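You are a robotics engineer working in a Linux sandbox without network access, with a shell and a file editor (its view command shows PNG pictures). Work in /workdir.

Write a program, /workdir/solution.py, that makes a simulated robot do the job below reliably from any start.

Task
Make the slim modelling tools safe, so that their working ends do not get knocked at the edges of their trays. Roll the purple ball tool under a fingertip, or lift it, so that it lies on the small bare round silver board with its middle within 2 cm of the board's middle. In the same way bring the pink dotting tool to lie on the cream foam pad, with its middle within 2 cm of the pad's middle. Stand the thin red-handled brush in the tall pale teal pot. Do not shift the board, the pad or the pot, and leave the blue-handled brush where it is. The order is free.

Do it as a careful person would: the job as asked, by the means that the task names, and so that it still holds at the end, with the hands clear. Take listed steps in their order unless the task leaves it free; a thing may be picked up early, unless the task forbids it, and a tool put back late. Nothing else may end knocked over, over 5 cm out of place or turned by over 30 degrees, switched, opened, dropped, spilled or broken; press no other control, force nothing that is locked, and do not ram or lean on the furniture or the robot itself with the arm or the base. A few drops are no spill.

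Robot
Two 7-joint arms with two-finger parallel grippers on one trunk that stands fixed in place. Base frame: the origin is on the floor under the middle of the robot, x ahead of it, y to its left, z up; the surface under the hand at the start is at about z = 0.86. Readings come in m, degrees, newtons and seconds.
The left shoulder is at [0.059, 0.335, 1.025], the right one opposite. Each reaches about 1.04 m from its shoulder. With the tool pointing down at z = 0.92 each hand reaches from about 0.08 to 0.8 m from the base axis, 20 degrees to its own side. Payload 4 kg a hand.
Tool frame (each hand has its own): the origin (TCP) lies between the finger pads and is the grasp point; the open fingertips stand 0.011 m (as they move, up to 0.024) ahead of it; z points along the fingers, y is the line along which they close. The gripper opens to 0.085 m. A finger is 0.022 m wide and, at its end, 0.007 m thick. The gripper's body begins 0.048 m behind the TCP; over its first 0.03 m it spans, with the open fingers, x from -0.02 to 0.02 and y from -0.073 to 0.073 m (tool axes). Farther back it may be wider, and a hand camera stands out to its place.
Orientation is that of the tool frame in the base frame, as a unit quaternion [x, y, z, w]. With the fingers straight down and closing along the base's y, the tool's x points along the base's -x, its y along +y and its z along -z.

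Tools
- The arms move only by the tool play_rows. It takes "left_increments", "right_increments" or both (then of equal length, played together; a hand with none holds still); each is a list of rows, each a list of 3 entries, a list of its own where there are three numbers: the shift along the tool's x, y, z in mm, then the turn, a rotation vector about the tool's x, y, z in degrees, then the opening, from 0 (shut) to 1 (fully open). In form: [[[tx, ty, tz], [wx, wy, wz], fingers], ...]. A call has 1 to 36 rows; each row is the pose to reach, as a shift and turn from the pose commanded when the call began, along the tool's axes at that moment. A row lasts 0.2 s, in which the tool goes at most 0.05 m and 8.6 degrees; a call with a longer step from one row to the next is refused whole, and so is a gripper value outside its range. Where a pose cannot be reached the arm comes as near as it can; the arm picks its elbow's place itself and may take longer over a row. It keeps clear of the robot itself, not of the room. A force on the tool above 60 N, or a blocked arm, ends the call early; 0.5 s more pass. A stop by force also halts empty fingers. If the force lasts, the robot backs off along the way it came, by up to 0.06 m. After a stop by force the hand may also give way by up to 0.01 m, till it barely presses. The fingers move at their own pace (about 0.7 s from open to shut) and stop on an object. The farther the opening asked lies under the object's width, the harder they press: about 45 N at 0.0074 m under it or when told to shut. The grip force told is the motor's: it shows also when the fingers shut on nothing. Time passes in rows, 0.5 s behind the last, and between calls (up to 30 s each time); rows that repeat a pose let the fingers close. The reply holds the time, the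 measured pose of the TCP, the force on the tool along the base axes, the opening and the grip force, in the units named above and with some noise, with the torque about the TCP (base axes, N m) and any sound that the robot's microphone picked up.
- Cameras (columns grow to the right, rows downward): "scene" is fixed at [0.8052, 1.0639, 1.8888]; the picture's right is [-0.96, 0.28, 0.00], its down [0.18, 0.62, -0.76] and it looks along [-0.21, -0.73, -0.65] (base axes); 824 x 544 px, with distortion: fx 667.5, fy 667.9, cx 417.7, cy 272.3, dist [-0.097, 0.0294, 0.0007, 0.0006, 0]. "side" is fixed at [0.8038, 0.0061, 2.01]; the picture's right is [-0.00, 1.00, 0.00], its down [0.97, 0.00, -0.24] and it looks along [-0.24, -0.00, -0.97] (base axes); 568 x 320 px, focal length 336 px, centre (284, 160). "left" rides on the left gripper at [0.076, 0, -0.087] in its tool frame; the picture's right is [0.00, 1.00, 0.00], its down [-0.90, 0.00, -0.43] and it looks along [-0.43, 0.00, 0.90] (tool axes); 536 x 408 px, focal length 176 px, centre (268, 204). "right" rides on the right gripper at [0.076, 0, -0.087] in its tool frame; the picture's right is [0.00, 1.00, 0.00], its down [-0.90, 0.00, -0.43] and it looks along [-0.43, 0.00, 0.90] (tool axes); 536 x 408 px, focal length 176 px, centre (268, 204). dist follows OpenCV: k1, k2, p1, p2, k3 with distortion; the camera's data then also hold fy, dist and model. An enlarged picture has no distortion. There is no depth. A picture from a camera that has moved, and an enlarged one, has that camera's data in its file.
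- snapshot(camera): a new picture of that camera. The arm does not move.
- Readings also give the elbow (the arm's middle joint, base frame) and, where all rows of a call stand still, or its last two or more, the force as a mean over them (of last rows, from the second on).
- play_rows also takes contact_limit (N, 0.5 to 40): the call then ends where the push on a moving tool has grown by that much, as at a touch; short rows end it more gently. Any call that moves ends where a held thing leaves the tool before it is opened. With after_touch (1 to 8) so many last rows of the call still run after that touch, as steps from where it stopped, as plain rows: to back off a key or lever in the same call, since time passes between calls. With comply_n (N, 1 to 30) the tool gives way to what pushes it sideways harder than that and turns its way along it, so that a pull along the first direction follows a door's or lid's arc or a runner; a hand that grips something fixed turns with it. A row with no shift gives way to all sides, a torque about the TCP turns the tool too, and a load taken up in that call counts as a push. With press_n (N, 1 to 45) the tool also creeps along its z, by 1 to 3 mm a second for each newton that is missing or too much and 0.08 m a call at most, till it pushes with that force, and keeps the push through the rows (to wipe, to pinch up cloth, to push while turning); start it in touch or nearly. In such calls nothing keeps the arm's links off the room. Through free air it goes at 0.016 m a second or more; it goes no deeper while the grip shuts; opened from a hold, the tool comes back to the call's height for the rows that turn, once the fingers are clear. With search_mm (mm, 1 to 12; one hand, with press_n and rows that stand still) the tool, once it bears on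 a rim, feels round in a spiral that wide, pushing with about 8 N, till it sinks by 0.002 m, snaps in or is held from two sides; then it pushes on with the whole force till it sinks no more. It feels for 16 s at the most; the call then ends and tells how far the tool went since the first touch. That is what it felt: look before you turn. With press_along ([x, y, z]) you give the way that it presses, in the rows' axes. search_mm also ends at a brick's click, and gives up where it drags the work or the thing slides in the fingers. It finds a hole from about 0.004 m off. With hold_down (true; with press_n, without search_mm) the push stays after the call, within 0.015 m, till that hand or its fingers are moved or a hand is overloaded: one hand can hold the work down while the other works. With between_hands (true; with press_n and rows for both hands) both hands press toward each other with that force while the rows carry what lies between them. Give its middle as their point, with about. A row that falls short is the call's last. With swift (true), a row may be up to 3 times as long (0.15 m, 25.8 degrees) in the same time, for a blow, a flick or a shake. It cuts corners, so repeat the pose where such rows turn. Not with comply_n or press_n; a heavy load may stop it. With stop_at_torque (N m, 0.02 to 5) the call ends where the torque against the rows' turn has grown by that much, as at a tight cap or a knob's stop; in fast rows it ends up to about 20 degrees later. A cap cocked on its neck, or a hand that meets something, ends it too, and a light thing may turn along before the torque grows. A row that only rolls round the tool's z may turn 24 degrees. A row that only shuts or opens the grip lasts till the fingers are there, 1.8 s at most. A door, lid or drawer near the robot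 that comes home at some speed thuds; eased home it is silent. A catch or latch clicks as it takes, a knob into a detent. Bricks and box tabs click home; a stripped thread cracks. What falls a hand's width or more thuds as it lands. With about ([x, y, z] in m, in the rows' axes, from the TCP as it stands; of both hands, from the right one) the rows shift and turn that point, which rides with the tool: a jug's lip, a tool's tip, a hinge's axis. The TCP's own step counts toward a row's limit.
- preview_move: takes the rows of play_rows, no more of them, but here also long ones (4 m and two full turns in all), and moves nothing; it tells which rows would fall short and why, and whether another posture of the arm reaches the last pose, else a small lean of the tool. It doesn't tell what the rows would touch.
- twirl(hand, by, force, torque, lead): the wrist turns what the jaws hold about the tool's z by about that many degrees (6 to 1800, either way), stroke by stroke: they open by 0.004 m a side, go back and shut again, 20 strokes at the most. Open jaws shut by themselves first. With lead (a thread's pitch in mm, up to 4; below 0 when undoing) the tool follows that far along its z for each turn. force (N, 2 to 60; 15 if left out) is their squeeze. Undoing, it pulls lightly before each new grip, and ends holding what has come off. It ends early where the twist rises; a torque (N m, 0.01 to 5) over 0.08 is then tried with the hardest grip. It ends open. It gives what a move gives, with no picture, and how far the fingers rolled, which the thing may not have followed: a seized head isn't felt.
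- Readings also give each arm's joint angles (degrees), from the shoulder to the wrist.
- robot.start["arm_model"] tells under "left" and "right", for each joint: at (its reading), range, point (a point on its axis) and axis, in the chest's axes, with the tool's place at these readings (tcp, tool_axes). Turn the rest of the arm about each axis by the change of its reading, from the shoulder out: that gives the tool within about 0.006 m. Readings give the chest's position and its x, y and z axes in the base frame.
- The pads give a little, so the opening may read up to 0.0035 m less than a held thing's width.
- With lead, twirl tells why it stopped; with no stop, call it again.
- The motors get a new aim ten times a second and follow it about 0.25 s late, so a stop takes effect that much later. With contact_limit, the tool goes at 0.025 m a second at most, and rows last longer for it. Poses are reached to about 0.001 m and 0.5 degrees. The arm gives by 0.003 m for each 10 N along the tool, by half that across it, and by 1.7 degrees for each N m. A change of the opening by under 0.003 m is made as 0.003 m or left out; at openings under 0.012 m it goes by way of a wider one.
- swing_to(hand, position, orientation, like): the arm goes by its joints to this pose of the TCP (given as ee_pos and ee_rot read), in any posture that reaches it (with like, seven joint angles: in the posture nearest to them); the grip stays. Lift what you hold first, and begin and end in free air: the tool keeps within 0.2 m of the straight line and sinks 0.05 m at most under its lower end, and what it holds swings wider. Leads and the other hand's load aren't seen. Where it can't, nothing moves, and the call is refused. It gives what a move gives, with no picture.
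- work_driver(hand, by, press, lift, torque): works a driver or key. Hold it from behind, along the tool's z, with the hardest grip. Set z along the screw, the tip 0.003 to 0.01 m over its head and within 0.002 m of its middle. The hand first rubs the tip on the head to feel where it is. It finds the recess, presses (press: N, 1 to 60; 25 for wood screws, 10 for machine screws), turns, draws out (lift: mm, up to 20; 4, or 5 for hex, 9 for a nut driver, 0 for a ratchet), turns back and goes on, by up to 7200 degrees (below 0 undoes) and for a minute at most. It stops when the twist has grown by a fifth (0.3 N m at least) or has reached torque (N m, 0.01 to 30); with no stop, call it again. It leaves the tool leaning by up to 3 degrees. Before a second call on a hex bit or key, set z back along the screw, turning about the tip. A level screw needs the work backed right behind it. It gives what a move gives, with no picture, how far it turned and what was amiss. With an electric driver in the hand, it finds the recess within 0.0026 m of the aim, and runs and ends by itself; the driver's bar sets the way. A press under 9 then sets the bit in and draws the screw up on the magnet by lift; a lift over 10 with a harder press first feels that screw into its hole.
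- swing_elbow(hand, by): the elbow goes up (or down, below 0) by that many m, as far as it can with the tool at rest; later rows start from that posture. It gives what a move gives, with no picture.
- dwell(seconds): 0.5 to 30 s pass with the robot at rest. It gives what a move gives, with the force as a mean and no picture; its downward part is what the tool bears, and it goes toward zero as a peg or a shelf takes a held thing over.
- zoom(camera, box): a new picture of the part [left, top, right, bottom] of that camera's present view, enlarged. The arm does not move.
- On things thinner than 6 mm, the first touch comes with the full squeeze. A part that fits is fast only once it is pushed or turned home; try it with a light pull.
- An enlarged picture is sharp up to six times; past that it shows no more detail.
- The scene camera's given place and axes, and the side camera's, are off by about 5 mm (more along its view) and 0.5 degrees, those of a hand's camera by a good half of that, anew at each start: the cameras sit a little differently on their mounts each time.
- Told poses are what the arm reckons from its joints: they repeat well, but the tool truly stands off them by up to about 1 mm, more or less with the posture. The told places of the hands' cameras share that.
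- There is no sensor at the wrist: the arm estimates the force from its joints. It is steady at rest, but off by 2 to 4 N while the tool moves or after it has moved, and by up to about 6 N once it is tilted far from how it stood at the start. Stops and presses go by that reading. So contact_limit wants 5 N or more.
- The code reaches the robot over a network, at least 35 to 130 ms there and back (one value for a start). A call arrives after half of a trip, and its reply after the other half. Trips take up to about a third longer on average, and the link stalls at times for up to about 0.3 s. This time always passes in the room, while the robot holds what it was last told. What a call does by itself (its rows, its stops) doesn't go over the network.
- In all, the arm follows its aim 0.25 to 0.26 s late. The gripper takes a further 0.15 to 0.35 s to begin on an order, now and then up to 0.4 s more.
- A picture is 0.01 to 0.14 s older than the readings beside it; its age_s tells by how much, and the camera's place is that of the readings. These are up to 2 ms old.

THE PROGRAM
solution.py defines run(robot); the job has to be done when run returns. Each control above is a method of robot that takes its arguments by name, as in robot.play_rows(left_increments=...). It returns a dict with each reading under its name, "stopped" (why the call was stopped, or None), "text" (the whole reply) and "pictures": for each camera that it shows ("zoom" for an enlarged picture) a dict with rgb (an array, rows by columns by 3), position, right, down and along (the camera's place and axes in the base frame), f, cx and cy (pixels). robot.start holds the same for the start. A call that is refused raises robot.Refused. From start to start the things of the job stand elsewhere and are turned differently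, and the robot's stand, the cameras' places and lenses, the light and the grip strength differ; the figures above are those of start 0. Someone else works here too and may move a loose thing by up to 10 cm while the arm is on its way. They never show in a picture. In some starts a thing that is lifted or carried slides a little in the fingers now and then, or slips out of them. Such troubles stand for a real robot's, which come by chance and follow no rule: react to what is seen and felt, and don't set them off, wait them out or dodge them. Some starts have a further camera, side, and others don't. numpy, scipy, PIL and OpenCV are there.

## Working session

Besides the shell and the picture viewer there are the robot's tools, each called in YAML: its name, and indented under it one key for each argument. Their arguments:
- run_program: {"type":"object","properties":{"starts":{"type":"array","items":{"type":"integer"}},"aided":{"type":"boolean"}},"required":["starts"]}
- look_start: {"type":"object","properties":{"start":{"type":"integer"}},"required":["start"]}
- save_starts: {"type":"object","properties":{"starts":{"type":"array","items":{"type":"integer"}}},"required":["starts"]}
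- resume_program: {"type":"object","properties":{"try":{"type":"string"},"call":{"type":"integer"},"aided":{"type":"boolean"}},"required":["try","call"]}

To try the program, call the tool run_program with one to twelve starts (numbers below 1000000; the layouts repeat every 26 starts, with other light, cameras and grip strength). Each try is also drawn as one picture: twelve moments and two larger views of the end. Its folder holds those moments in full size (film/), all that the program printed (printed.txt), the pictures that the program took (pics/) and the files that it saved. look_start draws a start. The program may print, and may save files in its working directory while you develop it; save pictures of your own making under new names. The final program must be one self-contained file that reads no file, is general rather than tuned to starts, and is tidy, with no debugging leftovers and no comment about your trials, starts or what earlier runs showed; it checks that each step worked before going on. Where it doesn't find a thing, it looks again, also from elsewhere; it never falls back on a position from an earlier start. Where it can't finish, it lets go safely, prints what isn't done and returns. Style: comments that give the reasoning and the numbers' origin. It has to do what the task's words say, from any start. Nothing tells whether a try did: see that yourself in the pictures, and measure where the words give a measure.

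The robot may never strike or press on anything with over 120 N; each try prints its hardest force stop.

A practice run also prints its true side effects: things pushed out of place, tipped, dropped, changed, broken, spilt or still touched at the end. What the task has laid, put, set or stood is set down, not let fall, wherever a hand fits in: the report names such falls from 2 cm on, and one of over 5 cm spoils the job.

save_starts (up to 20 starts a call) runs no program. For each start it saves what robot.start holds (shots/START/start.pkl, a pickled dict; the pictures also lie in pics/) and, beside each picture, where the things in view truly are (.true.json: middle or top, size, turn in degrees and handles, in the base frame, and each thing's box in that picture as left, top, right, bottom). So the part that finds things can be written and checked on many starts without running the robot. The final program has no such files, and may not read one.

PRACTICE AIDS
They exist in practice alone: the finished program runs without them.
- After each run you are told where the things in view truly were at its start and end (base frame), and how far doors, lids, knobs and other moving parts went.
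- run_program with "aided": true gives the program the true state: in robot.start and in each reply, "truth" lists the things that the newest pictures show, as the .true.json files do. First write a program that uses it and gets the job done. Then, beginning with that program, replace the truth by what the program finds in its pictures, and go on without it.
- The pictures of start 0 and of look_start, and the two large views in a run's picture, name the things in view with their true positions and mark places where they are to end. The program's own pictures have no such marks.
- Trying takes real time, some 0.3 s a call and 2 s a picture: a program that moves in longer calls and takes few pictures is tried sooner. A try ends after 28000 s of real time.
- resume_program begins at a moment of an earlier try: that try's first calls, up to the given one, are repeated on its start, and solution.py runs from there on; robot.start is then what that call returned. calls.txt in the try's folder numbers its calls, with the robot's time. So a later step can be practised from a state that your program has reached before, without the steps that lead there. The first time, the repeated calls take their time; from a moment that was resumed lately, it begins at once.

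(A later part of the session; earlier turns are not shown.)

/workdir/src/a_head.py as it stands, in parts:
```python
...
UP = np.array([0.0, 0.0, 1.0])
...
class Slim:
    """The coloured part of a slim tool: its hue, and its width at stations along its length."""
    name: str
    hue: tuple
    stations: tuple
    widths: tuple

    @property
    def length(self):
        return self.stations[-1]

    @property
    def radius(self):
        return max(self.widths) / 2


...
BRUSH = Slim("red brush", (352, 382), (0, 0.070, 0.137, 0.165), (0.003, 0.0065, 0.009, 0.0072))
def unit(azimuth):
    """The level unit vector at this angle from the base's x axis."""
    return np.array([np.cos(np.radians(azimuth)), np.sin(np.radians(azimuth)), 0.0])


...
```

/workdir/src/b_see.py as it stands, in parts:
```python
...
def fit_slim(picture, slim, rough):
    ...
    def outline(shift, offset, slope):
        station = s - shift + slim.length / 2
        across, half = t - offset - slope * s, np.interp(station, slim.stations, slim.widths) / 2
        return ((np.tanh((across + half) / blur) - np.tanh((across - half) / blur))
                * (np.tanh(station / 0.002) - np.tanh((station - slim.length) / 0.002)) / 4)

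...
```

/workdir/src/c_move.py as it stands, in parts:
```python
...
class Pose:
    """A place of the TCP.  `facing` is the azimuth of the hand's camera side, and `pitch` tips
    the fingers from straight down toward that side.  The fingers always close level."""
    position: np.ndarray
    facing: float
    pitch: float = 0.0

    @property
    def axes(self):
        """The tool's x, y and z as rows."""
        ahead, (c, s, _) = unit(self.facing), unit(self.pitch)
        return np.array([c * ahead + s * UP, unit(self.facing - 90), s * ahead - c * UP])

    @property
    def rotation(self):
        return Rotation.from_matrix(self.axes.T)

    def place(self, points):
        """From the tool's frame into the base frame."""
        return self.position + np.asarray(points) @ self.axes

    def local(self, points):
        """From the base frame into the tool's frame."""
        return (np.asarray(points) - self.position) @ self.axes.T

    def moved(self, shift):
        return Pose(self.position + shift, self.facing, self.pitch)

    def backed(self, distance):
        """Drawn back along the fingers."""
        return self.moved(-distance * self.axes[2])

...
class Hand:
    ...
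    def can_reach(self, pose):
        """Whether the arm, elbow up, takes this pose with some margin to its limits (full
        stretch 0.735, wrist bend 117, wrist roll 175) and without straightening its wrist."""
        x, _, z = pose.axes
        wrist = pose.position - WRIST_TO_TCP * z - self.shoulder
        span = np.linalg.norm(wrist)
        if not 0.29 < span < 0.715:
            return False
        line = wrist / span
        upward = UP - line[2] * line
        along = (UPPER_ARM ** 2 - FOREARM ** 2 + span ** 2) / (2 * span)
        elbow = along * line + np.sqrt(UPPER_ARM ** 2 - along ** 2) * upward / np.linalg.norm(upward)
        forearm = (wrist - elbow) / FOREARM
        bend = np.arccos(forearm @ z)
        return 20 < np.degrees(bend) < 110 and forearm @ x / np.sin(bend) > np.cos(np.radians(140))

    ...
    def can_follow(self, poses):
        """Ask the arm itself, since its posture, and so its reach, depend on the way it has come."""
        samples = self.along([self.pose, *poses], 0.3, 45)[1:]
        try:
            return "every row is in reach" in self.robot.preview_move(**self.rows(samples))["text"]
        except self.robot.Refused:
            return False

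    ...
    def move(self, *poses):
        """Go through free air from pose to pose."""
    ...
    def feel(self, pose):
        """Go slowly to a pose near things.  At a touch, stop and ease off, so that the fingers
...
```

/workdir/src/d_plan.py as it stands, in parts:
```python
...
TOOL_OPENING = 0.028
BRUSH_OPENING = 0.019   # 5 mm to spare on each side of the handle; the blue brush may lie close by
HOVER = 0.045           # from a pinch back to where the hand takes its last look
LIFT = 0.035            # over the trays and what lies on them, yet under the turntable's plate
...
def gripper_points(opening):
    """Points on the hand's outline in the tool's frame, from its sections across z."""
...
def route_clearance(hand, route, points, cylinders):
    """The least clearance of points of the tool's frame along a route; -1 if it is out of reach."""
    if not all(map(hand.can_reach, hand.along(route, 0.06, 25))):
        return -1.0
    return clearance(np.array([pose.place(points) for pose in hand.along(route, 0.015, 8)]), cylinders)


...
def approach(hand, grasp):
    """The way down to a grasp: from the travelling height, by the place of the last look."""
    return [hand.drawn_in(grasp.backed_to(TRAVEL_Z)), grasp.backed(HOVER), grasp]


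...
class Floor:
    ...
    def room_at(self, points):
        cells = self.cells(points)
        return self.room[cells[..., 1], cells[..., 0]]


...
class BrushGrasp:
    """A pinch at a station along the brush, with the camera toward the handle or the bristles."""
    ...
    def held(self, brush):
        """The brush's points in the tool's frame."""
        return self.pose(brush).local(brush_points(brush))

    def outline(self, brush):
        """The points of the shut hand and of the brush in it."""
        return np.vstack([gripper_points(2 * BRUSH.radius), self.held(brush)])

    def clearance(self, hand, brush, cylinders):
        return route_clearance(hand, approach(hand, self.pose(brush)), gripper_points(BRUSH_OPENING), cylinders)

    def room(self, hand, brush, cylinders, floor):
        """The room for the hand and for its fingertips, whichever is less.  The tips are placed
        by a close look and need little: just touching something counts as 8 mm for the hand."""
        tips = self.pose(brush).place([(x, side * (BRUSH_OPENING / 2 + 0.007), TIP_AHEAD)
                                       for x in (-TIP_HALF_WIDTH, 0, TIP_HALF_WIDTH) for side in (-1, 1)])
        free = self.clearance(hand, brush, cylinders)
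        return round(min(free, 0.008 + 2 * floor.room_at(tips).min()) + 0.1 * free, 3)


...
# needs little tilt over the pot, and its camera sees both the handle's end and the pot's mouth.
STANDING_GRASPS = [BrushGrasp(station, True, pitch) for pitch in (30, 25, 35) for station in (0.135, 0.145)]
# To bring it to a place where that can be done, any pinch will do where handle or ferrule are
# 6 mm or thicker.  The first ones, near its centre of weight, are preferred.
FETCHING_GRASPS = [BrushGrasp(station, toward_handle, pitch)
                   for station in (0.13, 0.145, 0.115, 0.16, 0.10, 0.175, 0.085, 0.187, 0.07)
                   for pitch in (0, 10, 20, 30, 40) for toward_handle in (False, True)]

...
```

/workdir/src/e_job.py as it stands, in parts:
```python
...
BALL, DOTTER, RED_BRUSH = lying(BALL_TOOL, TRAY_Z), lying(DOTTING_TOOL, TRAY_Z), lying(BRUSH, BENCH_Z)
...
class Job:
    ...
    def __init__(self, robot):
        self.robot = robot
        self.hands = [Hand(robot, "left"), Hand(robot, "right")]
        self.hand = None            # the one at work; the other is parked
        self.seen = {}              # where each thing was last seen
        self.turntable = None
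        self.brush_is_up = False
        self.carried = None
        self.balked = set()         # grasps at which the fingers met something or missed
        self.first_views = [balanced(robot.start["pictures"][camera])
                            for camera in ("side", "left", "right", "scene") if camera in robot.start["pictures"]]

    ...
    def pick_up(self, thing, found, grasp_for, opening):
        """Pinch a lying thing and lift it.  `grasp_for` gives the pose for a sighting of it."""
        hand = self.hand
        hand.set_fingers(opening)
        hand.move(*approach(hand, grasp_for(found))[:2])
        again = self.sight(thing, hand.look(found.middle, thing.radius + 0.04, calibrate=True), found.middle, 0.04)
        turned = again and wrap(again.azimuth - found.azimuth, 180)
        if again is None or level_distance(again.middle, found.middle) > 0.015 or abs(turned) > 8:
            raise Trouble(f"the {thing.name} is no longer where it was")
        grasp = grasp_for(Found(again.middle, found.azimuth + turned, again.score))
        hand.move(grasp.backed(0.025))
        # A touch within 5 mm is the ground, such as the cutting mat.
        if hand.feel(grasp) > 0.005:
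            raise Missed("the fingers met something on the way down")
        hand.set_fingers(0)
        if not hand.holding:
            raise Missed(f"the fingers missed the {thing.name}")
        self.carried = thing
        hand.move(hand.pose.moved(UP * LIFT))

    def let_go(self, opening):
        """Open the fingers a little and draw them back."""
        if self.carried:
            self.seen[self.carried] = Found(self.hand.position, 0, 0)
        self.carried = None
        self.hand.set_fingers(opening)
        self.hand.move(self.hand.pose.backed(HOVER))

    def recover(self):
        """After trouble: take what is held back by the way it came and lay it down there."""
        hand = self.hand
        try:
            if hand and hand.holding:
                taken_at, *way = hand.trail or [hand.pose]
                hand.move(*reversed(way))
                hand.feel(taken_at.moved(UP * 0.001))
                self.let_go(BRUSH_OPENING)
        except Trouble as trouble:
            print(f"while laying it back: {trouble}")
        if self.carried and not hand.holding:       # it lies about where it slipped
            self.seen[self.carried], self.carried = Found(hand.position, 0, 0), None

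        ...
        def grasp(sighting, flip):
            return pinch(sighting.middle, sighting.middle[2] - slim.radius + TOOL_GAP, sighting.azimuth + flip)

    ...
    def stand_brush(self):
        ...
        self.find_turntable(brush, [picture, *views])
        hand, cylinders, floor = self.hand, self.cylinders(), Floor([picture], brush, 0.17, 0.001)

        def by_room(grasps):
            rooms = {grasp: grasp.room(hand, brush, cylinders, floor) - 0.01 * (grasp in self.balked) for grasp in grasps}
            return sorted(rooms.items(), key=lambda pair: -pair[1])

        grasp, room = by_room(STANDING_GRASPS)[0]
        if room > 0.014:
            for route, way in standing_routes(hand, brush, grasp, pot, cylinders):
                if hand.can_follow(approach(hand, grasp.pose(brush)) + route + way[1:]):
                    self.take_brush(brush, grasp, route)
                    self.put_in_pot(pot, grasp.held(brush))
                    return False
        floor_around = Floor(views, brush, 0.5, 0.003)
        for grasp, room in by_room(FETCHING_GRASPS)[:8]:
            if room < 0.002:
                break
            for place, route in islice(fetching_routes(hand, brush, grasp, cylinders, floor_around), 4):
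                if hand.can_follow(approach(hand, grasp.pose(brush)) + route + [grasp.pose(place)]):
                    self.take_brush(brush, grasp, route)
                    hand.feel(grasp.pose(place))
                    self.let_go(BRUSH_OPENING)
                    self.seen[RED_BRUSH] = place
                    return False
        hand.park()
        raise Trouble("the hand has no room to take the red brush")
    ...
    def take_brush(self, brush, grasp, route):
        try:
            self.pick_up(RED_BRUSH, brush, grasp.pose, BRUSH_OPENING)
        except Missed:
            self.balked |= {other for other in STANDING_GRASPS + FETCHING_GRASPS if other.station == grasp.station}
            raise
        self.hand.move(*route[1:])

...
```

```bash
cd /workdir && python3 - <<'E'
import re
def sub(f,a,b):
    s=open(f).read(); assert s.count(a)==1,(f,a,s.count(a)); open(f,'w').write(s.replace(a,b))
sub('src/c_move.py','''        stretch 0.735, wrist bend 117, wrist roll 175) and without straightening its wrist."""''',
'''        stretch 0.735, wrist bend 117, wrist roll 175).  A nearly straight wrist can roll any way."""''')
sub('src/c_move.py','''        bend = np.arccos(forearm @ z)
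        return 20 < np.degrees(bend) < 110 and forearm @ x / np.sin(bend) > np.cos(np.radians(140))''',
'''        bend = np.degrees(np.arccos(forearm @ z))
        return bend < 20 or (bend < 110 and forearm @ x > unit(bend)[1] * unit(140)[0])''')
sub('src/a_head.py','''    @property
    def radius(self):
        return max(self.widths) / 2
''','''    @property
    def radius(self):
        return max(self.widths) / 2

    def width_at(self, station):
        return np.interp(station, self.stations, self.widths)
''')
sub('src/b_see.py','np.interp(station, slim.stations, slim.widths) / 2','slim.width_at(station) / 2')
sub('src/d_plan.py','''BRUSH_OPENING = 0.019   # 5 mm to spare on each side of the handle; the blue brush may lie close by
''','')
sub('src/d_plan.py','''    pitch: float

    def pose(self, brush):''','''    pitch: float

    @property
    def opening(self):
        """Only 5 mm to spare on each side, as the blue brush and the turntable may be close by."""
        return float(BRUSH.width_at(self.station)) + 0.010

    @property
    def awkwardness(self):
        """The room worth giving up for an upright pinch near the brush's centre of weight."""
        return 0.05 * abs(self.station - 0.13) + 0.00005 * self.pitch

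    def pose(self, brush):''')
sub('src/d_plan.py','''        return np.vstack([gripper_points(2 * BRUSH.radius), self.held(brush)])''','''        return np.vstack([gripper_points(BRUSH.width_at(self.station)), self.held(brush)])''')
sub('src/d_plan.py','''        return route_clearance(hand, approach(hand, self.pose(brush)), gripper_points(BRUSH_OPENING), cylinders)''',
'''        pose = self.pose(brush)
        return route_clearance(hand, [*approach(hand, pose), pose.moved(UP * LIFT)],
                               gripper_points(self.opening), cylinders)''')
sub('src/d_plan.py','side * (BRUSH_OPENING / 2 + 0.007)','side * (self.opening / 2 + 0.007)')
sub('src/d_plan.py','''        return round(min(free, 0.008 + 2 * floor.room_at(tips).min()) + 0.1 * free, 3)''','''        return min(free, 0.008 + 2 * floor.room_at(tips).min()) + 0.1 * free''')
sub('src/d_plan.py','''# To bring it to a place where that can be done, any pinch will do where handle or ferrule are
# 6 mm or thicker.  The first ones, near its centre of weight, are preferred.
FETCHING_GRASPS = [BrushGrasp(station, toward_handle, pitch)
                   for station in (0.13, 0.145, 0.115, 0.16, 0.10, 0.175, 0.085, 0.187, 0.07)
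                   for pitch in (0, 10, 20, 30, 40) for toward_handle in (False, True)]''',
'''# To bring it to a place where that can be done, any pinch on the handle or the ferrule will do.
FETCHING_GRASPS = [BrushGrasp(station / 1000, toward_handle, pitch) for station in (*range(25, 176, 15), 187)
                   for pitch in range(0, 51, 10) for toward_handle in (False, True)]''')
sub('src/e_job.py','''            rooms = {grasp: grasp.room(hand, brush, cylinders, floor) - 0.01 * (grasp in self.balked) for grasp in grasps}
            return sorted(rooms.items(), key=lambda pair: -pair[1])
''','''            rooms = {grasp: grasp.room(hand, brush, cylinders, floor) for grasp in grasps}
            return sorted(rooms.items(), key=lambda pair: pair[0].awkwardness - pair[1]
                          + 0.01 * self.balked.count(pair[0].station))
''')
sub('src/e_job.py','''        if room > 0.014:''','''        if room > 0.014 and grasp.station not in self.balked:''')
sub('src/e_job.py','''        for grasp, room in by_room(FETCHING_GRASPS)[:8]:
            if room < 0.002:
                break
''','''        for grasp, room in by_room(FETCHING_GRASPS):
            # The hand's outline is known to 2 mm, and the turntable's place to 3 mm.  So where
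            # nothing is better, a grasp short of room by less than that is tried by feel.
            if room < -0.004 or not hand.can_follow(approach(hand, grasp.pose(brush))):
                continue
''')
sub('src/e_job.py','''                    self.let_go(BRUSH_OPENING)
                    self.seen[RED_BRUSH] = place''','''                    self.let_go(grasp.opening)
                    self.seen[RED_BRUSH], self.balked = place, []''')
sub('src/e_job.py','''        self.balked = set()         # grasps at which the fingers met something or missed''','''        self.balked = []            # stations of the lying brush at which a pinch has failed''')
sub('src/e_job.py','''grasp.pose, BRUSH_OPENING)
        except Missed:
            self.balked |= {other for other in STANDING_GRASPS + FETCHING_GRASPS if other.station == grasp.station}''','''grasp.pose, grasp.opening)
        except Missed:
            self.balked.append(grasp.station)''')
sub('src/e_job.py','''                self.let_go(BRUSH_OPENING)
        except''','''                self.let_go(0.018)
        except''')
sub('src/e_job.py','''        hand.move(grasp.backed(0.025))
''','''        hand.move(grasp.backed(HOVER))
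''')
sub('src/d_plan.py','for station in (0.135, 0.145)]','for station in (0.135, 0.145)]')
E
./build.sh dbg; time python3 t_plan.py 009_start11 47 | head -8;  python3 t_plan.py 009_start1 64 | head -8
```

```text
Found(middle=array([ 0.66091734, -0.34027816,  0.865     ]), azimuth=np.float64(1.927814956464072), score=np.float64(0.9879374094484209))
[-0.0015  0.      0.057 ]
BrushGrasp(station=0.04, toward_handle=False, pitch=0) 0.006899822511709008 0.0063
BrushGrasp(station=0.055, toward_handle=False, pitch=0) 0.0019270937593506066 0.0018
BrushGrasp(station=0.055, toward_handle=False, pitch=10) 0.0018384645963960445 0.0017
BrushGrasp(station=0.04, toward_handle=False, pitch=10) 0.0015630552593503759 0.0014
BrushGrasp(station=0.055, toward_handle=False, pitch=20) 0.0001631766115514119 0.0001
BrushGrasp(station=0.07, toward_handle=False, pitch=20) -0.0010909075390796857 -0.001
Found(middle=array([ 0.72403788, -0.36971014,  0.865     ]), azimuth=np.float64(181.17174433939198), score=np.float64(0.9834991718635604))
[0.0015 0.003  0.057 ]
BrushGrasp(station=0.187, toward_handle=True, pitch=30) 0.007236990443911131 0.0066
BrushGrasp(station=0.175, toward_handle=True, pitch=40) 0.005303135678589812 0.0048
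BrushGrasp(station=0.187, toward_handle=True, pitch=20) -0.00019593763427418475 -0.0002
BrushGrasp(station=0.175, toward_handle=True, pitch=30) -0.0003610694315027363 -0.0003
BrushGrasp(station=0.16, toward_handle=True, pitch=40) -0.002512338524810154 -0.0023
BrushGrasp(station=0.025, toward_handle=True, pitch=10) -0.0034237012376199805 -0.0031
real	0m7.601s
user	0m7.415s
sys	0m0.327s
```

run_program:
  starts: [1,4,11,15,22,14,18,25,13,19,24,20]
  aided: true

```text
start 1: the program ran to its end; ended at 212 s after 102 calls; force stops 0; side effects: none; picture: runs/010_start1/film.png
truly, at the start (base frame, m): ball tool middle [0.476, 0.209, 0.877], turned -64.0 degrees; small cake board middle [0.44, 0.191, 0.866], turned -64.0 degrees; dotting tool middle [0.403, -0.045, 0.877], turned -90.0 degrees; cream drying pad top [0.45, -0.07, 0.872], turned -90.0 degrees; dusting brush middle [0.696, -0.365, 0.865], turned -180.0 degrees; brush pot top [0.489, -0.441, 0.868], turned -39.0 degrees; drying pad middle [0.45, -0.07, 0.866], turned -90.0 degrees; sugar bird middle [0.707, 0.193, 0.877], turned -82.0 degrees; drying pad middle [0.685, 0.245, 0.869], turned -94.0 degrees; sugar roof panel middle [0.72, -0.07, 0.865], turned -90.0 degrees; sugar disc middle [0.71, 0.247, 0.876], turned -90.0 degrees; brush pot middle [0.489, -0.441, 0.908], turned -39.0 degrees; sugar birdhouse middle [0.83, 0.05, 0.908], turned -88.0 degrees; sugar heart middle [0.712, 0.3, 0.876], turned -102.0 degrees; cutting mat middle [0.817, 0.05, 0.861], turned -90.0 degrees; sugar roof panel middle [0.71, -0.16, 0.865], turned -90.0 degrees
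truly, at the end (base frame, m): ball tool middle [0.44, 0.195, 0.877], turned -64.0 degrees; small cake board middle [0.44, 0.191, 0.866], turned -64.0 degrees; dotting tool middle [0.45, -0.069, 0.877], turned -90.0 degrees; cream drying pad top [0.45, -0.07, 0.872], turned -90.0 degrees; dusting brush middle [0.494, -0.472, 0.963], turned -83.0 degrees; brush pot top [0.489, -0.441, 0.868], turned -39.0 degrees; brush pot middle [0.489, -0.441, 0.908], turned -39.0 degrees; display cake middle [0.705, -0.535, 0.992], turned -90.0 degrees; gum paste sheet middle [0.64, 0.46, 0.872]; display board middle [0.705, -0.535, 0.937], turned -90.0 degrees; turntable plate middle [0.705, -0.535, 0.925], turned to -0.0 degrees (shut 0.0, open 360.0); rolling board middle [0.645, 0.515, 0.865], turned -88.0 degrees; gum paste ball middle [0.65, 0.58, 0.884]; cake turntable middle [0.705, -0.535, 0.888], turned -90.0 degrees; dried paste offcut middle [0.591, 0.674, 0.862], turned -55.0 degrees; glue brush middle [0.685, -0.335, 0.865], turned -2.0 degrees
truly, parts that move: turntable plate turns from 0 (shut) to 360 (open) degrees: -0 at the start, -0 to -0 on the way, -0 at the end

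start 4: the program ran to its end; ended at 259 s after 119 calls; force stops 0; side effects: none; picture: runs/010_start4/film.png
truly, at the start (base frame, m): ball tool middle [0.512, 0.347, 0.877], turned -103.0 degrees; small cake board middle [0.473, 0.355, 0.866], turned -103.0 degrees; dotting tool middle [0.454, 0.053, 0.877], turned -90.0 degrees; cream drying pad top [0.45, 0.08, 0.872], turned -90.0 degrees; dusting brush middle [0.631, -0.245, 0.865], turned -1.0 degrees; brush pot top [0.316, -0.135, 0.868], turned 63.0 degrees; brush pot middle [0.316, -0.135, 0.908], turned 63.0 degrees; sugar blossom middle [0.645, 0.335, 0.877], turned -90.0 degrees; drying pad middle [0.45, 0.08, 0.866], turned -90.0 degrees; sugar blossom middle [0.648, 0.368, 0.877], turned -67.0 degrees; sugar blossom middle [0.646, 0.401, 0.877], turned -44.0 degrees; sugar bird middle [0.707, 0.343, 0.877], turned -82.0 degrees; drying pad middle [0.685, 0.395, 0.869], turned -94.0 degrees; sugar disc middle [0.71, 0.397, 0.876], turned -90.0 degrees; glue brush middle [0.685, -0.185, 0.865], turned -2.0 degrees; sugar roof panel middle [0.71, -0.01, 0.865], turned -90.0 degrees
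truly, at the end (base frame, m): ball tool middle [0.474, 0.355, 0.877], turned -102.0 degrees; small cake board middle [0.473, 0.355, 0.866], turned -103.0 degrees; dotting tool middle [0.452, 0.078, 0.877], turned -90.0 degrees; cream drying pad top [0.45, 0.08, 0.872], turned -90.0 degrees; dusting brush middle [0.303, -0.106, 0.962], turned 111.0 degrees; brush pot top [0.316, -0.135, 0.868], turned 63.0 degrees; display cake middle [0.705, -0.385, 0.992], turned -90.0 degrees; display board middle [0.705, -0.385, 0.937], turned -90.0 degrees; sugar blossom middle [0.646, 0.401, 0.877], turned -44.0 degrees; turntable plate middle [0.705, -0.385, 0.925], turned to -0.0 degrees (shut 0.0, open 360.0); sponge middle [0.61, -0.59, 0.876]; sugar blossom middle [0.648, 0.368, 0.877], turned -67.0 degrees; sugar blossom middle [0.645, 0.335, 0.877], turned -90.0 degrees; drying pad middle [0.685, 0.395, 0.869], turned -94.0 degrees; gum paste sheet middle [0.64, 0.61, 0.872]; cake turntable middle [0.705, -0.385, 0.888], turned -90.0 degrees
truly, parts that move: turntable plate turns from 0 (shut) to 360 (open) degrees: -0 at the start, -0 to -0 on the way, -0 at the end
trying again, as the fingers missed the red brush

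start 11: the program ran to its end; ended at 255 s after 141 calls; force stops 0; side effects: none; picture: runs/010_start11/film.png
truly, at the start (base frame, m): ball tool middle [0.506, 0.392, 0.877], turned -4.0 degrees; small cake board middle [0.504, 0.352, 0.866], turned -4.0 degrees; dotting tool middle [0.478, 0.013, 0.877], turned -90.0 degrees; cream drying pad top [0.5, -0.02, 0.872], turned -90.0 degrees; dusting brush middle [0.689, -0.34, 0.865], turned 2.0 degrees; brush pot top [0.559, -0.42, 0.868], turned -154.0 degrees; drying pad middle [0.5, -0.02, 0.866], turned -90.0 degrees; brush pot middle [0.559, -0.42, 0.908], turned -154.0 degrees; drying pad middle [0.735, 0.295, 0.869], turned -94.0 degrees; sugar bird middle [0.757, 0.243, 0.877], turned -82.0 degrees; sugar disc middle [0.76, 0.297, 0.876], turned -90.0 degrees; glue brush middle [0.735, -0.285, 0.865], turned -2.0 degrees; sugar heart middle [0.762, 0.35, 0.876], turned -102.0 degrees; sugar roof panel middle [0.76, -0.11, 0.865], turned -90.0 degrees
truly, at the end (base frame, m): ball tool middle [0.503, 0.35, 0.877], turned -4.0 degrees; small cake board middle [0.504, 0.352, 0.866], turned -4.0 degrees; dotting tool middle [0.501, -0.022, 0.877], turned -90.0 degrees; cream drying pad top [0.5, -0.02, 0.872], turned -90.0 degrees; dusting brush middle [0.567, -0.452, 0.962], turned -78.0 degrees; brush pot top [0.559, -0.42, 0.868], turned -154.0 degrees; brush pot middle [0.559, -0.42, 0.908], turned -154.0 degrees; display cake middle [0.755, -0.485, 0.992], turned -90.0 degrees; gum paste sheet middle [0.69, 0.51, 0.872]; display board middle [0.755, -0.485, 0.937], turned -90.0 degrees; turntable plate middle [0.755, -0.485, 0.925], turned to -0.0 degrees (shut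 0.0, open 360.0); rolling board middle [0.695, 0.565, 0.865], turned -89.0 degrees; gum paste ball middle [0.7, 0.63, 0.884]; cake turntable middle [0.755, -0.485, 0.888], turned -90.0 degrees; sponge middle [0.66, -0.69, 0.876]; sugar heart middle [0.762, 0.35, 0.876], turned -102.0 degrees
truly, parts that move: turntable plate turns from 0 (shut) to 360 (open) degrees: -0 at the start, -0 to -0 on the way, -0 at the end
trying again, as it slipped out of the fingers
trying again, as it slipped out of the fingers

start 15: the program ran to its end; ended at 209 s after 102 calls; force stops 0; side effects: none; picture: runs/010_start15/film.png
truly, at the start (base frame, m): ball tool middle [0.472, 0.332, 0.877], turned -145.0 degrees; small cake board middle [0.448, 0.364, 0.866], turned -145.0 degrees; dotting tool middle [0.455, 0.08, 0.877], turned -90.0 degrees; cream drying pad top [0.5, 0.08, 0.872], turned -90.0 degrees; dusting brush middle [0.673, -0.253, 0.865], turned 5.0 degrees; brush pot top [0.449, -0.34, 0.868], turned 169.0 degrees; brush pot middle [0.449, -0.34, 0.908], turned 169.0 degrees; drying pad middle [0.5, 0.08, 0.866], turned -90.0 degrees; glue brush middle [0.735, -0.185, 0.865], turned -2.0 degrees; sugar roof panel middle [0.76, -0.01, 0.865], turned -90.0 degrees; display cake middle [0.755, -0.385, 0.992], turned -90.0 degrees; display board middle [0.755, -0.385, 0.937], turned -90.0 degrees; turntable plate middle [0.755, -0.385, 0.925], turned to -0.0 degrees (shut 0.0, open 360.0)
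truly, at the end (base frame, m): ball tool middle [0.45, 0.362, 0.877], turned -146.0 degrees; small cake board middle [0.448, 0.364, 0.866], turned -145.0 degrees; dotting tool middle [0.503, 0.081, 0.877], turned -90.0 degrees; cream drying pad top [0.5, 0.08, 0.872], turned -90.0 degrees; dusting brush middle [0.46, -0.37, 0.963], turned -69.0 degrees; brush pot top [0.449, -0.34, 0.868], turned 169.0 degrees; brush pot middle [0.449, -0.34, 0.908], turned 169.0 degrees; display cake middle [0.755, -0.385, 0.992], turned -90.0 degrees; sponge middle [0.66, -0.59, 0.876]; display board middle [0.755, -0.385, 0.937], turned -90.0 degrees; turntable plate middle [0.755, -0.385, 0.925], turned to -0.0 degrees (shut 0.0, open 360.0); gum paste sheet middle [0.69, 0.61, 0.872]; drying pad middle [0.735, 0.395, 0.869], turned -94.0 degrees; cake turntable middle [0.755, -0.385, 0.888], turned -90.0 degrees; sugar heart middle [0.762, 0.45, 0.876], turned -102.0 degrees; sugar disc middle [0.76, 0.397, 0.876], turned -90.0 degrees
truly, parts that move: turntable plate turns from 0 (shut) to 360 (open) degrees: -0 at the start, -0 to -0 on the way, -0 at the end

start 22: the program ran to its end; ended at 263 s after 125 calls; force stops 0; side effects: none; picture: runs/010_start22/film.png
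truly, at the start (base frame, m): ball tool middle [0.415, 0.319, 0.877], turned 175.0 degrees; small cake board middle [0.417, 0.359, 0.866], turned 175.0 degrees; dotting tool middle [0.347, 0.052, 0.877], turned -90.0 degrees; cream drying pad top [0.4, 0.08, 0.872], turned -90.0 degrees; dusting brush middle [0.621, -0.243, 0.865], turned 176.0 degrees; brush pot top [0.368, -0.152, 0.868], turned -85.0 degrees; brush pot middle [0.368, -0.152, 0.908], turned -85.0 degrees; sugar bird middle [0.657, 0.343, 0.877], turned -82.0 degrees; drying pad middle [0.635, 0.395, 0.869], turned -94.0 degrees; sugar disc middle [0.66, 0.397, 0.876], turned -90.0 degrees; drying pad middle [0.4, 0.08, 0.866], turned -90.0 degrees; sugar heart middle [0.662, 0.45, 0.876], turned -102.0 degrees; sugar roof panel middle [0.67, 0.08, 0.865], turned -90.0 degrees; sugar birdhouse middle [0.78, 0.2, 0.908], turned -88.0 degrees; glue brush middle [0.635, -0.185, 0.865], turned -2.0 degrees; gum paste sheet middle [0.59, 0.61, 0.872]
truly, at the end (base frame, m): ball tool middle [0.417, 0.357, 0.877], turned 175.0 degrees; small cake board middle [0.417, 0.359, 0.866], turned 175.0 degrees; dotting tool middle [0.397, 0.084, 0.877], turned -90.0 degrees; cream drying pad top [0.4, 0.08, 0.872], turned -90.0 degrees; dusting brush middle [0.395, -0.17, 0.962], turned -32.0 degrees; brush pot top [0.368, -0.152, 0.868], turned -85.0 degrees; display cake middle [0.655, -0.385, 0.992], turned -90.0 degrees; display board middle [0.655, -0.385, 0.937], turned -90.0 degrees; turntable plate middle [0.655, -0.385, 0.925], turned to -0.0 degrees (shut 0.0, open 360.0); sponge middle [0.56, -0.59, 0.876]; drying pad middle [0.635, 0.395, 0.869], turned -94.0 degrees; sugar heart middle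 [0.662, 0.45, 0.876], turned -102.0 degrees; gum paste sheet middle [0.59, 0.61, 0.872]; cake turntable middle [0.655, -0.385, 0.888], turned -90.0 degrees; sugar disc middle [0.66, 0.397, 0.876], turned -90.0 degrees; sugar bird middle [0.657, 0.343, 0.877], turned -82.0 degrees
truly, parts that move: turntable plate turns from 0 (shut) to 360 (open) degrees: -0 at the start, -0 to -0 on the way, -0 at the end; plunger button slides from 0 (shut) to 5 (open) mm: -0 at the start, -0 to -0 on the way, -0 at the end
trying again, as it slipped out of the fingers

start 14: the program ran to its end; ended at 235 s after 117 calls; force stops 0; side effects: none; picture: runs/010_start14/film.png
truly, at the start (base frame, m): ball tool middle [0.586, 0.32, 0.877], turned -52.0 degrees; small cake board middle [0.555, 0.295, 0.866], turned -52.0 degrees; dotting tool middle [0.565, 0.0, 0.877], turned -90.0 degrees; cream drying pad top [0.55, -0.02, 0.872], turned -90.0 degrees; dusting brush middle [0.756, -0.224, 0.865], turned -1.0 degrees; brush pot top [0.513, -0.295, 0.868], turned -12.0 degrees; brush pot middle [0.513, -0.295, 0.908], turned -12.0 degrees; drying pad middle [0.55, -0.02, 0.866], turned -90.0 degrees
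truly, at the end (base frame, m): ball tool middle [0.555, 0.296, 0.877], turned -52.0 degrees; small cake board middle [0.555, 0.295, 0.866], turned -52.0 degrees; dotting tool middle [0.55, -0.023, 0.877], turned -90.0 degrees; cream drying pad top [0.55, -0.02, 0.872], turned -90.0 degrees; dusting brush middle [0.528, -0.323, 0.962], turned -62.0 degrees; brush pot top [0.513, -0.295, 0.868], turned -12.0 degrees; brush pot middle [0.513, -0.295, 0.908], turned -12.0 degrees; display cake middle [0.805, -0.485, 0.992], turned -90.0 degrees; gum paste sheet middle [0.74, 0.51, 0.872]; display board middle [0.805, -0.485, 0.937], turned -90.0 degrees; turntable plate middle [0.805, -0.485, 0.925], turned to -0.0 degrees (shut 0.0, open 360.0); rolling board middle [0.745, 0.565, 0.865], turned -88.0 degrees; sugar blossom middle [0.746, 0.301, 0.877], turned -44.0 degrees
truly, parts that move: turntable plate turns from 0 (shut) to 360 (open) degrees: -0 at the start, -0 to -0 on the way, -0 at the end
trying again, as the fingers missed the red brush

start 18: the program ran to its end; ended at 235 s after 123 calls; force stops 0; side effects: none; picture: runs/010_start18/film.png
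truly, at the start (base frame, m): ball tool middle [0.554, 0.22, 0.877], turned 105.0 degrees; small cake board middle [0.592, 0.231, 0.866], turned 105.0 degrees; dotting tool middle [0.514, -0.143, 0.877], turned -90.0 degrees; cream drying pad top [0.55, -0.12, 0.872], turned -90.0 degrees; dusting brush middle [0.786, -0.337, 0.865], turned 178.0 degrees; brush pot top [0.613, -0.394, 0.868], turned 1.0 degrees; drying pad middle [0.55, -0.12, 0.866], turned -90.0 degrees; brush pot middle [0.613, -0.394, 0.908], turned 1.0 degrees; drying pad middle [0.785, 0.195, 0.869], turned -94.0 degrees; sugar bird middle [0.807, 0.143, 0.877], turned -82.0 degrees; sugar disc middle [0.81, 0.197, 0.876], turned -90.0 degrees
truly, at the end (base frame, m): ball tool middle [0.591, 0.226, 0.877], turned 105.0 degrees; small cake board middle [0.592, 0.231, 0.866], turned 105.0 degrees; dotting tool middle [0.545, -0.123, 0.877], turned -90.0 degrees; cream drying pad top [0.55, -0.12, 0.872], turned -90.0 degrees; dusting brush middle [0.621, -0.425, 0.962], turned -76.0 degrees; brush pot top [0.613, -0.394, 0.868], turned 1.0 degrees; brush pot middle [0.613, -0.394, 0.908], turned 1.0 degrees; gum paste sheet middle [0.74, 0.41, 0.872]; gum paste ball middle [0.75, 0.53, 0.884]; display cake middle [0.805, -0.585, 0.992], turned -90.0 degrees; rolling board middle [0.745, 0.465, 0.865], turned -89.0 degrees; dried paste offcut middle [0.691, 0.624, 0.862], turned -55.0 degrees; kitchen scale tare button middle [0.674, 0.68, 0.879], slid to -0.0 (shut 0.0, open 0.002); display board middle [0.805, -0.585, 0.937], turned -90.0 degrees
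truly, parts that move: kitchen scale tare button slides from 0 (shut) to 2 (open) mm: -0 at the start, -0 to -0 on the way, -0 at the end; turntable plate turns from 0 (shut) to 360 (open) degrees: -0 at the start, -0 to -0 on the way, -0 at the end
trying again, as it slipped out of the fingers
trying again, as the arm could not reach a pose
trying again, as the arm could not reach a pose
trying again, as the arm could not reach a pose
trying again, as the arm could not reach a pose
trying again, as the arm could not reach a pose

start 25: the program ran to its end; ended at 179 s after 79 calls; force stops 0; side effects: none; picture: runs/010_start25/film.png
truly, at the start (base frame, m): ball tool middle [0.391, 0.084, 0.877], turned -131.0 degrees; small cake board middle [0.36, 0.109, 0.866], turned -131.0 degrees; dotting tool middle [0.368, -0.133, 0.877], turned -90.0 degrees; cream drying pad top [0.4, -0.12, 0.872], turned -90.0 degrees; dusting brush middle [0.683, -0.347, 0.865], turned 179.0 degrees; brush pot top [0.471, -0.564, 0.868], turned -97.0 degrees; brush pot middle [0.471, -0.564, 0.908], turned -97.0 degrees; display cake middle [0.655, -0.585, 0.992], turned -90.0 degrees; display board middle [0.655, -0.585, 0.937], turned -90.0 degrees; turntable plate middle [0.655, -0.585, 0.925], turned to -0.0 degrees (shut 0.0, open 360.0); drying pad middle [0.4, -0.12, 0.866], turned -90.0 degrees; glue brush middle [0.635, -0.385, 0.865], turned -2.0 degrees; cake turntable middle [0.655, -0.585, 0.888], turned -90.0 degrees; sugar bird middle [0.657, 0.143, 0.877], turned -82.0 degrees; sugar roof panel middle [0.67, -0.12, 0.865], turned -90.0 degrees; drying pad middle [0.635, 0.195, 0.869], turned -94.0 degrees
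truly, at the end (base frame, m): ball tool middle [0.362, 0.108, 0.877], turned -131.0 degrees; small cake board middle [0.36, 0.109, 0.866], turned -131.0 degrees; dotting tool middle [0.397, -0.121, 0.877], turned -90.0 degrees; cream drying pad top [0.4, -0.12, 0.872], turned -90.0 degrees; dusting brush middle [0.466, -0.596, 0.962], turned -97.0 degrees; brush pot top [0.471, -0.564, 0.868], turned -97.0 degrees; brush pot middle [0.471, -0.564, 0.908], turned -97.0 degrees; display cake middle [0.655, -0.585, 0.992], turned -90.0 degrees; gum paste sheet middle [0.59, 0.41, 0.872]; gum paste ball middle [0.6, 0.53, 0.884]; rolling board middle [0.595, 0.465, 0.865], turned -89.0 degrees; display board middle [0.655, -0.585, 0.937], turned -90.0 degrees; turntable plate middle [0.655, -0.585, 0.925], turned to -0.0 degrees (shut 0.0, open 360.0); dried paste offcut middle [0.541, 0.624, 0.862], turned -55.0 degrees; glue brush middle [0.635, -0.385, 0.865], turned -2.0 degrees; cake turntable middle [0.655, -0.585, 0.888], turned -90.0 degrees
truly, parts that move: turntable plate turns from 0 (shut) to 360 (open) degrees: -0 at the start, -0 to -0 on the way, -0 at the end

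start 13: the program ran to its end; ended at 208 s after 102 calls; force stops 0; side effects: none; picture: runs/010_start13/film.png
truly, at the start (base frame, m): ball tool middle [0.426, 0.34, 0.877], turned 37.0 degrees; small cake board middle [0.451, 0.309, 0.866], turned 37.0 degrees; dotting tool middle [0.394, 0.007, 0.877], turned -90.0 degrees; cream drying pad top [0.45, 0.03, 0.872], turned -90.0 degrees; dusting brush middle [0.69, -0.195, 0.865], turned 1.0 degrees; brush pot top [0.396, -0.271, 0.868], turned 65.0 degrees; brush pot middle [0.396, -0.271, 0.908], turned 65.0 degrees; drying pad middle [0.45, 0.03, 0.866], turned -90.0 degrees; sugar blossom middle [0.645, 0.285, 0.877], turned -90.0 degrees; sugar blossom middle [0.648, 0.318, 0.877], turned -67.0 degrees; sugar blossom middle [0.646, 0.351, 0.877], turned -44.0 degrees; sugar perch middle [0.652, 0.395, 0.88], turned -90.0 degrees; sugar bird middle [0.707, 0.293, 0.877], turned -82.0 degrees; glue brush middle [0.685, -0.235, 0.865], turned -2.0 degrees; drying pad middle [0.685, 0.345, 0.869], turned -94.0 degrees; sugar roof panel middle [0.71, -0.06, 0.865], turned -90.0 degrees
truly, at the end (base frame, m): ball tool middle [0.45, 0.308, 0.877], turned 38.0 degrees; small cake board middle [0.451, 0.309, 0.866], turned 37.0 degrees; dotting tool middle [0.45, 0.029, 0.877], turned -91.0 degrees; cream drying pad top [0.45, 0.03, 0.872], turned -90.0 degrees; dusting brush middle [0.41, -0.3, 0.962], turned -62.0 degrees; brush pot top [0.396, -0.271, 0.868], turned 65.0 degrees; display cake middle [0.705, -0.435, 0.992], turned -90.0 degrees; brush pot middle [0.396, -0.271, 0.908], turned 65.0 degrees; display board middle [0.705, -0.435, 0.937], turned -90.0 degrees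; turntable plate middle [0.705, -0.435, 0.925], turned to -0.0 degrees (shut 0.0, open 360.0); sugar perch middle [0.652, 0.395, 0.88], turned -90.0 degrees; sugar blossom middle [0.646, 0.351, 0.877], turned -44.0 degrees; gum paste sheet middle [0.64, 0.56, 0.872]; sugar blossom middle [0.648, 0.318, 0.877], turned -67.0 degrees; sponge middle [0.61, -0.64, 0.876]; sugar blossom middle [0.645, 0.285, 0.877], turned -90.0 degrees
truly, parts that move: turntable plate turns from 0 (shut) to 360 (open) degrees: -0 at the start, -0 to -0 on the way, -0 at the end

start 19: the program ran to its end; ended at 204 s after 101 calls; force stops 0; side effects: none; picture: runs/010_start19/film.png
truly, at the start (base frame, m): ball tool middle [0.375, 0.262, 0.877], turned -164.0 degrees; small cake board middle [0.363, 0.3, 0.866], turned -164.0 degrees; dotting tool middle [0.346, 0.054, 0.877], turned -90.0 degrees; cream drying pad top [0.4, 0.03, 0.872], turned -90.0 degrees; dusting brush middle [0.64, -0.195, 0.865], turned 1.0 degrees; brush pot top [0.346, -0.215, 0.868], turned -42.0 degrees; brush pot middle [0.346, -0.215, 0.908], turned -42.0 degrees; drying pad middle [0.4, 0.03, 0.866], turned -90.0 degrees; sugar bird middle [0.657, 0.293, 0.877], turned -82.0 degrees; drying pad middle [0.635, 0.345, 0.869], turned -94.0 degrees; sugar disc middle [0.66, 0.347, 0.876], turned -90.0 degrees; sugar roof panel middle [0.67, 0.03, 0.865], turned -90.0 degrees; sugar heart middle [0.662, 0.4, 0.876], turned -102.0 degrees; sugar birdhouse middle [0.78, 0.15, 0.908], turned -88.0 degrees; sugar roof panel middle [0.66, -0.06, 0.865], turned -90.0 degrees; cutting mat middle [0.768, 0.15, 0.861], turned -90.0 degrees
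truly, at the end (base frame, m): ball tool middle [0.366, 0.3, 0.877], turned -164.0 degrees; small cake board middle [0.363, 0.3, 0.866], turned -164.0 degrees; dotting tool middle [0.397, 0.029, 0.877], turned -90.0 degrees; cream drying pad top [0.4, 0.03, 0.872], turned -90.0 degrees; dusting brush middle [0.346, -0.183, 0.963], turned 91.0 degrees; brush pot top [0.346, -0.215, 0.868], turned -42.0 degrees; display cake middle [0.655, -0.435, 0.992], turned -90.0 degrees; display board middle [0.655, -0.435, 0.937], turned -90.0 degrees; turntable plate middle [0.655, -0.435, 0.925], turned to -0.0 degrees (shut 0.0, open 360.0); gum paste sheet middle [0.59, 0.56, 0.872]; cake turntable middle [0.655, -0.435, 0.888], turned -90.0 degrees; sponge middle [0.56, -0.64, 0.876]; sugar heart middle [0.662, 0.4, 0.876], turned -102.0 degrees; brush pot middle [0.346, -0.215, 0.908], turned -42.0 degrees; drying pad middle [0.635, 0.345, 0.869], turned -94.0 degrees; rolling board middle [0.595, 0.615, 0.865], turned -89.0 degrees
truly, parts that move: turntable plate turns from 0 (shut) to 360 (open) degrees: -0 at the start, -0 to -0 on the way, -0 at the end

start 24: the program ran to its end; ended at 238 s after 115 calls; force stops 0; side effects: none; picture: runs/010_start24/film.png
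truly, at the start (base frame, m): ball tool middle [0.525, 0.015, 0.877], turned -179.0 degrees; small cake board middle [0.523, 0.055, 0.866], turned -179.0 degrees; dotting tool middle [0.505, -0.12, 0.877], turned -90.0 degrees; cream drying pad top [0.55, -0.12, 0.872], turned -90.0 degrees; dusting brush middle [0.79, -0.345, 0.865], turned 1.0 degrees; brush pot top [0.58, -0.574, 0.868], turned -7.0 degrees; drying pad middle [0.55, -0.12, 0.866], turned -90.0 degrees; sugar bird middle [0.807, 0.143, 0.877], turned -82.0 degrees; brush pot middle [0.58, -0.574, 0.908], turned -7.0 degrees; drying pad middle [0.785, 0.195, 0.869], turned -94.0 degrees; sugar disc middle [0.81, 0.197, 0.876], turned -90.0 degrees; sugar roof panel middle [0.82, -0.12, 0.865], turned -90.0 degrees; sugar heart middle [0.812, 0.25, 0.876], turned -102.0 degrees; sugar roof panel middle [0.81, -0.21, 0.865], turned -90.0 degrees; sugar birdhouse middle [0.93, 0.0, 0.908], turned -88.0 degrees; cutting mat middle [0.917, 0.0, 0.861], turned -90.0 degrees
truly, at the end (base frame, m): ball tool middle [0.523, 0.057, 0.877], turned -178.0 degrees; small cake board middle [0.523, 0.055, 0.866], turned -179.0 degrees; dotting tool middle [0.549, -0.125, 0.877], turned -90.0 degrees; cream drying pad top [0.55, -0.12, 0.872], turned -90.0 degrees; dusting brush middle [0.578, -0.606, 0.963], turned -95.0 degrees; brush pot top [0.58, -0.574, 0.868], turned -7.0 degrees; brush pot middle [0.58, -0.574, 0.908], turned -7.0 degrees; gum paste sheet middle [0.74, 0.41, 0.872]; gum paste ball middle [0.75, 0.53, 0.884]; display cake middle [0.805, -0.585, 0.992], turned -90.0 degrees; rolling board middle [0.745, 0.465, 0.865], turned -89.0 degrees; dried paste offcut middle [0.691, 0.624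, 0.862], turned -55.0 degrees; kitchen scale tare button middle [0.674, 0.68, 0.879], slid to -0.0 (shut 0.0, open 0.002); display board middle [0.805, -0.585, 0.937], turned -90.0 degrees
truly, parts that move: kitchen scale tare button slides from 0 (shut) to 2 (open) mm: -0 at the start, -0 to -0 on the way, -0 at the end; turntable plate turns from 0 (shut) to 360 (open) degrees: -0 at the start, -0 to -0 on the way, -0 at the end
trying again, as the arm could not reach a pose
trying again, as the arm could not reach a pose
trying again, as the arm could not reach a pose
trying again, as the arm could not reach a pose
trying again, as the arm could not reach a pose
trying again, as the arm could not reach a pose
trying again, as the arm could not reach a pose

start 20: the program ran to its end; ended at 230 s after 117 calls; force stops 0; side effects: none; picture: runs/010_start20/film.png
truly, at the start (base frame, m): ball tool middle [0.424, 0.238, 0.877], turned 164.0 degrees; small cake board middle [0.434, 0.277, 0.866], turned 164.0 degrees; dotting tool middle [0.365, -0.104, 0.877], turned -90.0 degrees; cream drying pad top [0.4, -0.07, 0.872], turned -90.0 degrees; dusting brush middle [0.64, -0.295, 0.865], turned 1.0 degrees; brush pot top [0.444, -0.401, 0.868], turned 43.0 degrees; drying pad middle [0.4, -0.07, 0.866], turned -90.0 degrees; brush pot middle [0.444, -0.401, 0.908], turned 43.0 degrees; sugar roof panel middle [0.66, -0.16, 0.865], turned -90.0 degrees; glue brush middle [0.635, -0.335, 0.865], turned -2.0 degrees; sugar blossom middle [0.595, 0.185, 0.877], turned -90.0 degrees; sugar roof panel middle [0.67, -0.07, 0.865], turned -90.0 degrees; sugar blossom middle [0.598, 0.218, 0.877], turned -67.0 degrees; sugar blossom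 middle [0.596, 0.251, 0.877], turned -44.0 degrees; sugar bird middle [0.657, 0.193, 0.877], turned -82.0 degrees; sugar perch middle [0.602, 0.295, 0.88], turned -90.0 degrees
truly, at the end (base frame, m): ball tool middle [0.436, 0.277, 0.877], turned 164.0 degrees; small cake board middle [0.434, 0.277, 0.866], turned 164.0 degrees; dotting tool middle [0.398, -0.076, 0.877], turned -90.0 degrees; cream drying pad top [0.4, -0.07, 0.872], turned -90.0 degrees; dusting brush middle [0.447, -0.433, 0.963], turned -81.0 degrees; brush pot top [0.444, -0.401, 0.868], turned 43.0 degrees; brush pot middle [0.444, -0.401, 0.908], turned 43.0 degrees; display cake middle [0.655, -0.535, 0.992], turned -90.0 degrees; display board middle [0.655, -0.535, 0.937], turned -90.0 degrees; gum paste sheet middle [0.59, 0.46, 0.872]; turntable plate middle [0.655, -0.535, 0.925], turned to -0.0 degrees (shut 0.0, open 360.0); rolling board middle [0.595, 0.515, 0.865], turned -89.0 degrees; gum paste ball middle [0.6, 0.58, 0.884]; sugar perch middle [0.602, 0.295, 0.88], turned -90.0 degrees; cake turntable middle [0.655, -0.535, 0.888], turned -90.0 degrees; glue brush middle [0.635, -0.335, 0.865], turned -2.0 degrees
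truly, parts that move: turntable plate turns from 0 (shut) to 360 (open) degrees: -0 at the start, -0 to -0 on the way, -0 at the end
trying again, as it slipped out of the fingers
```

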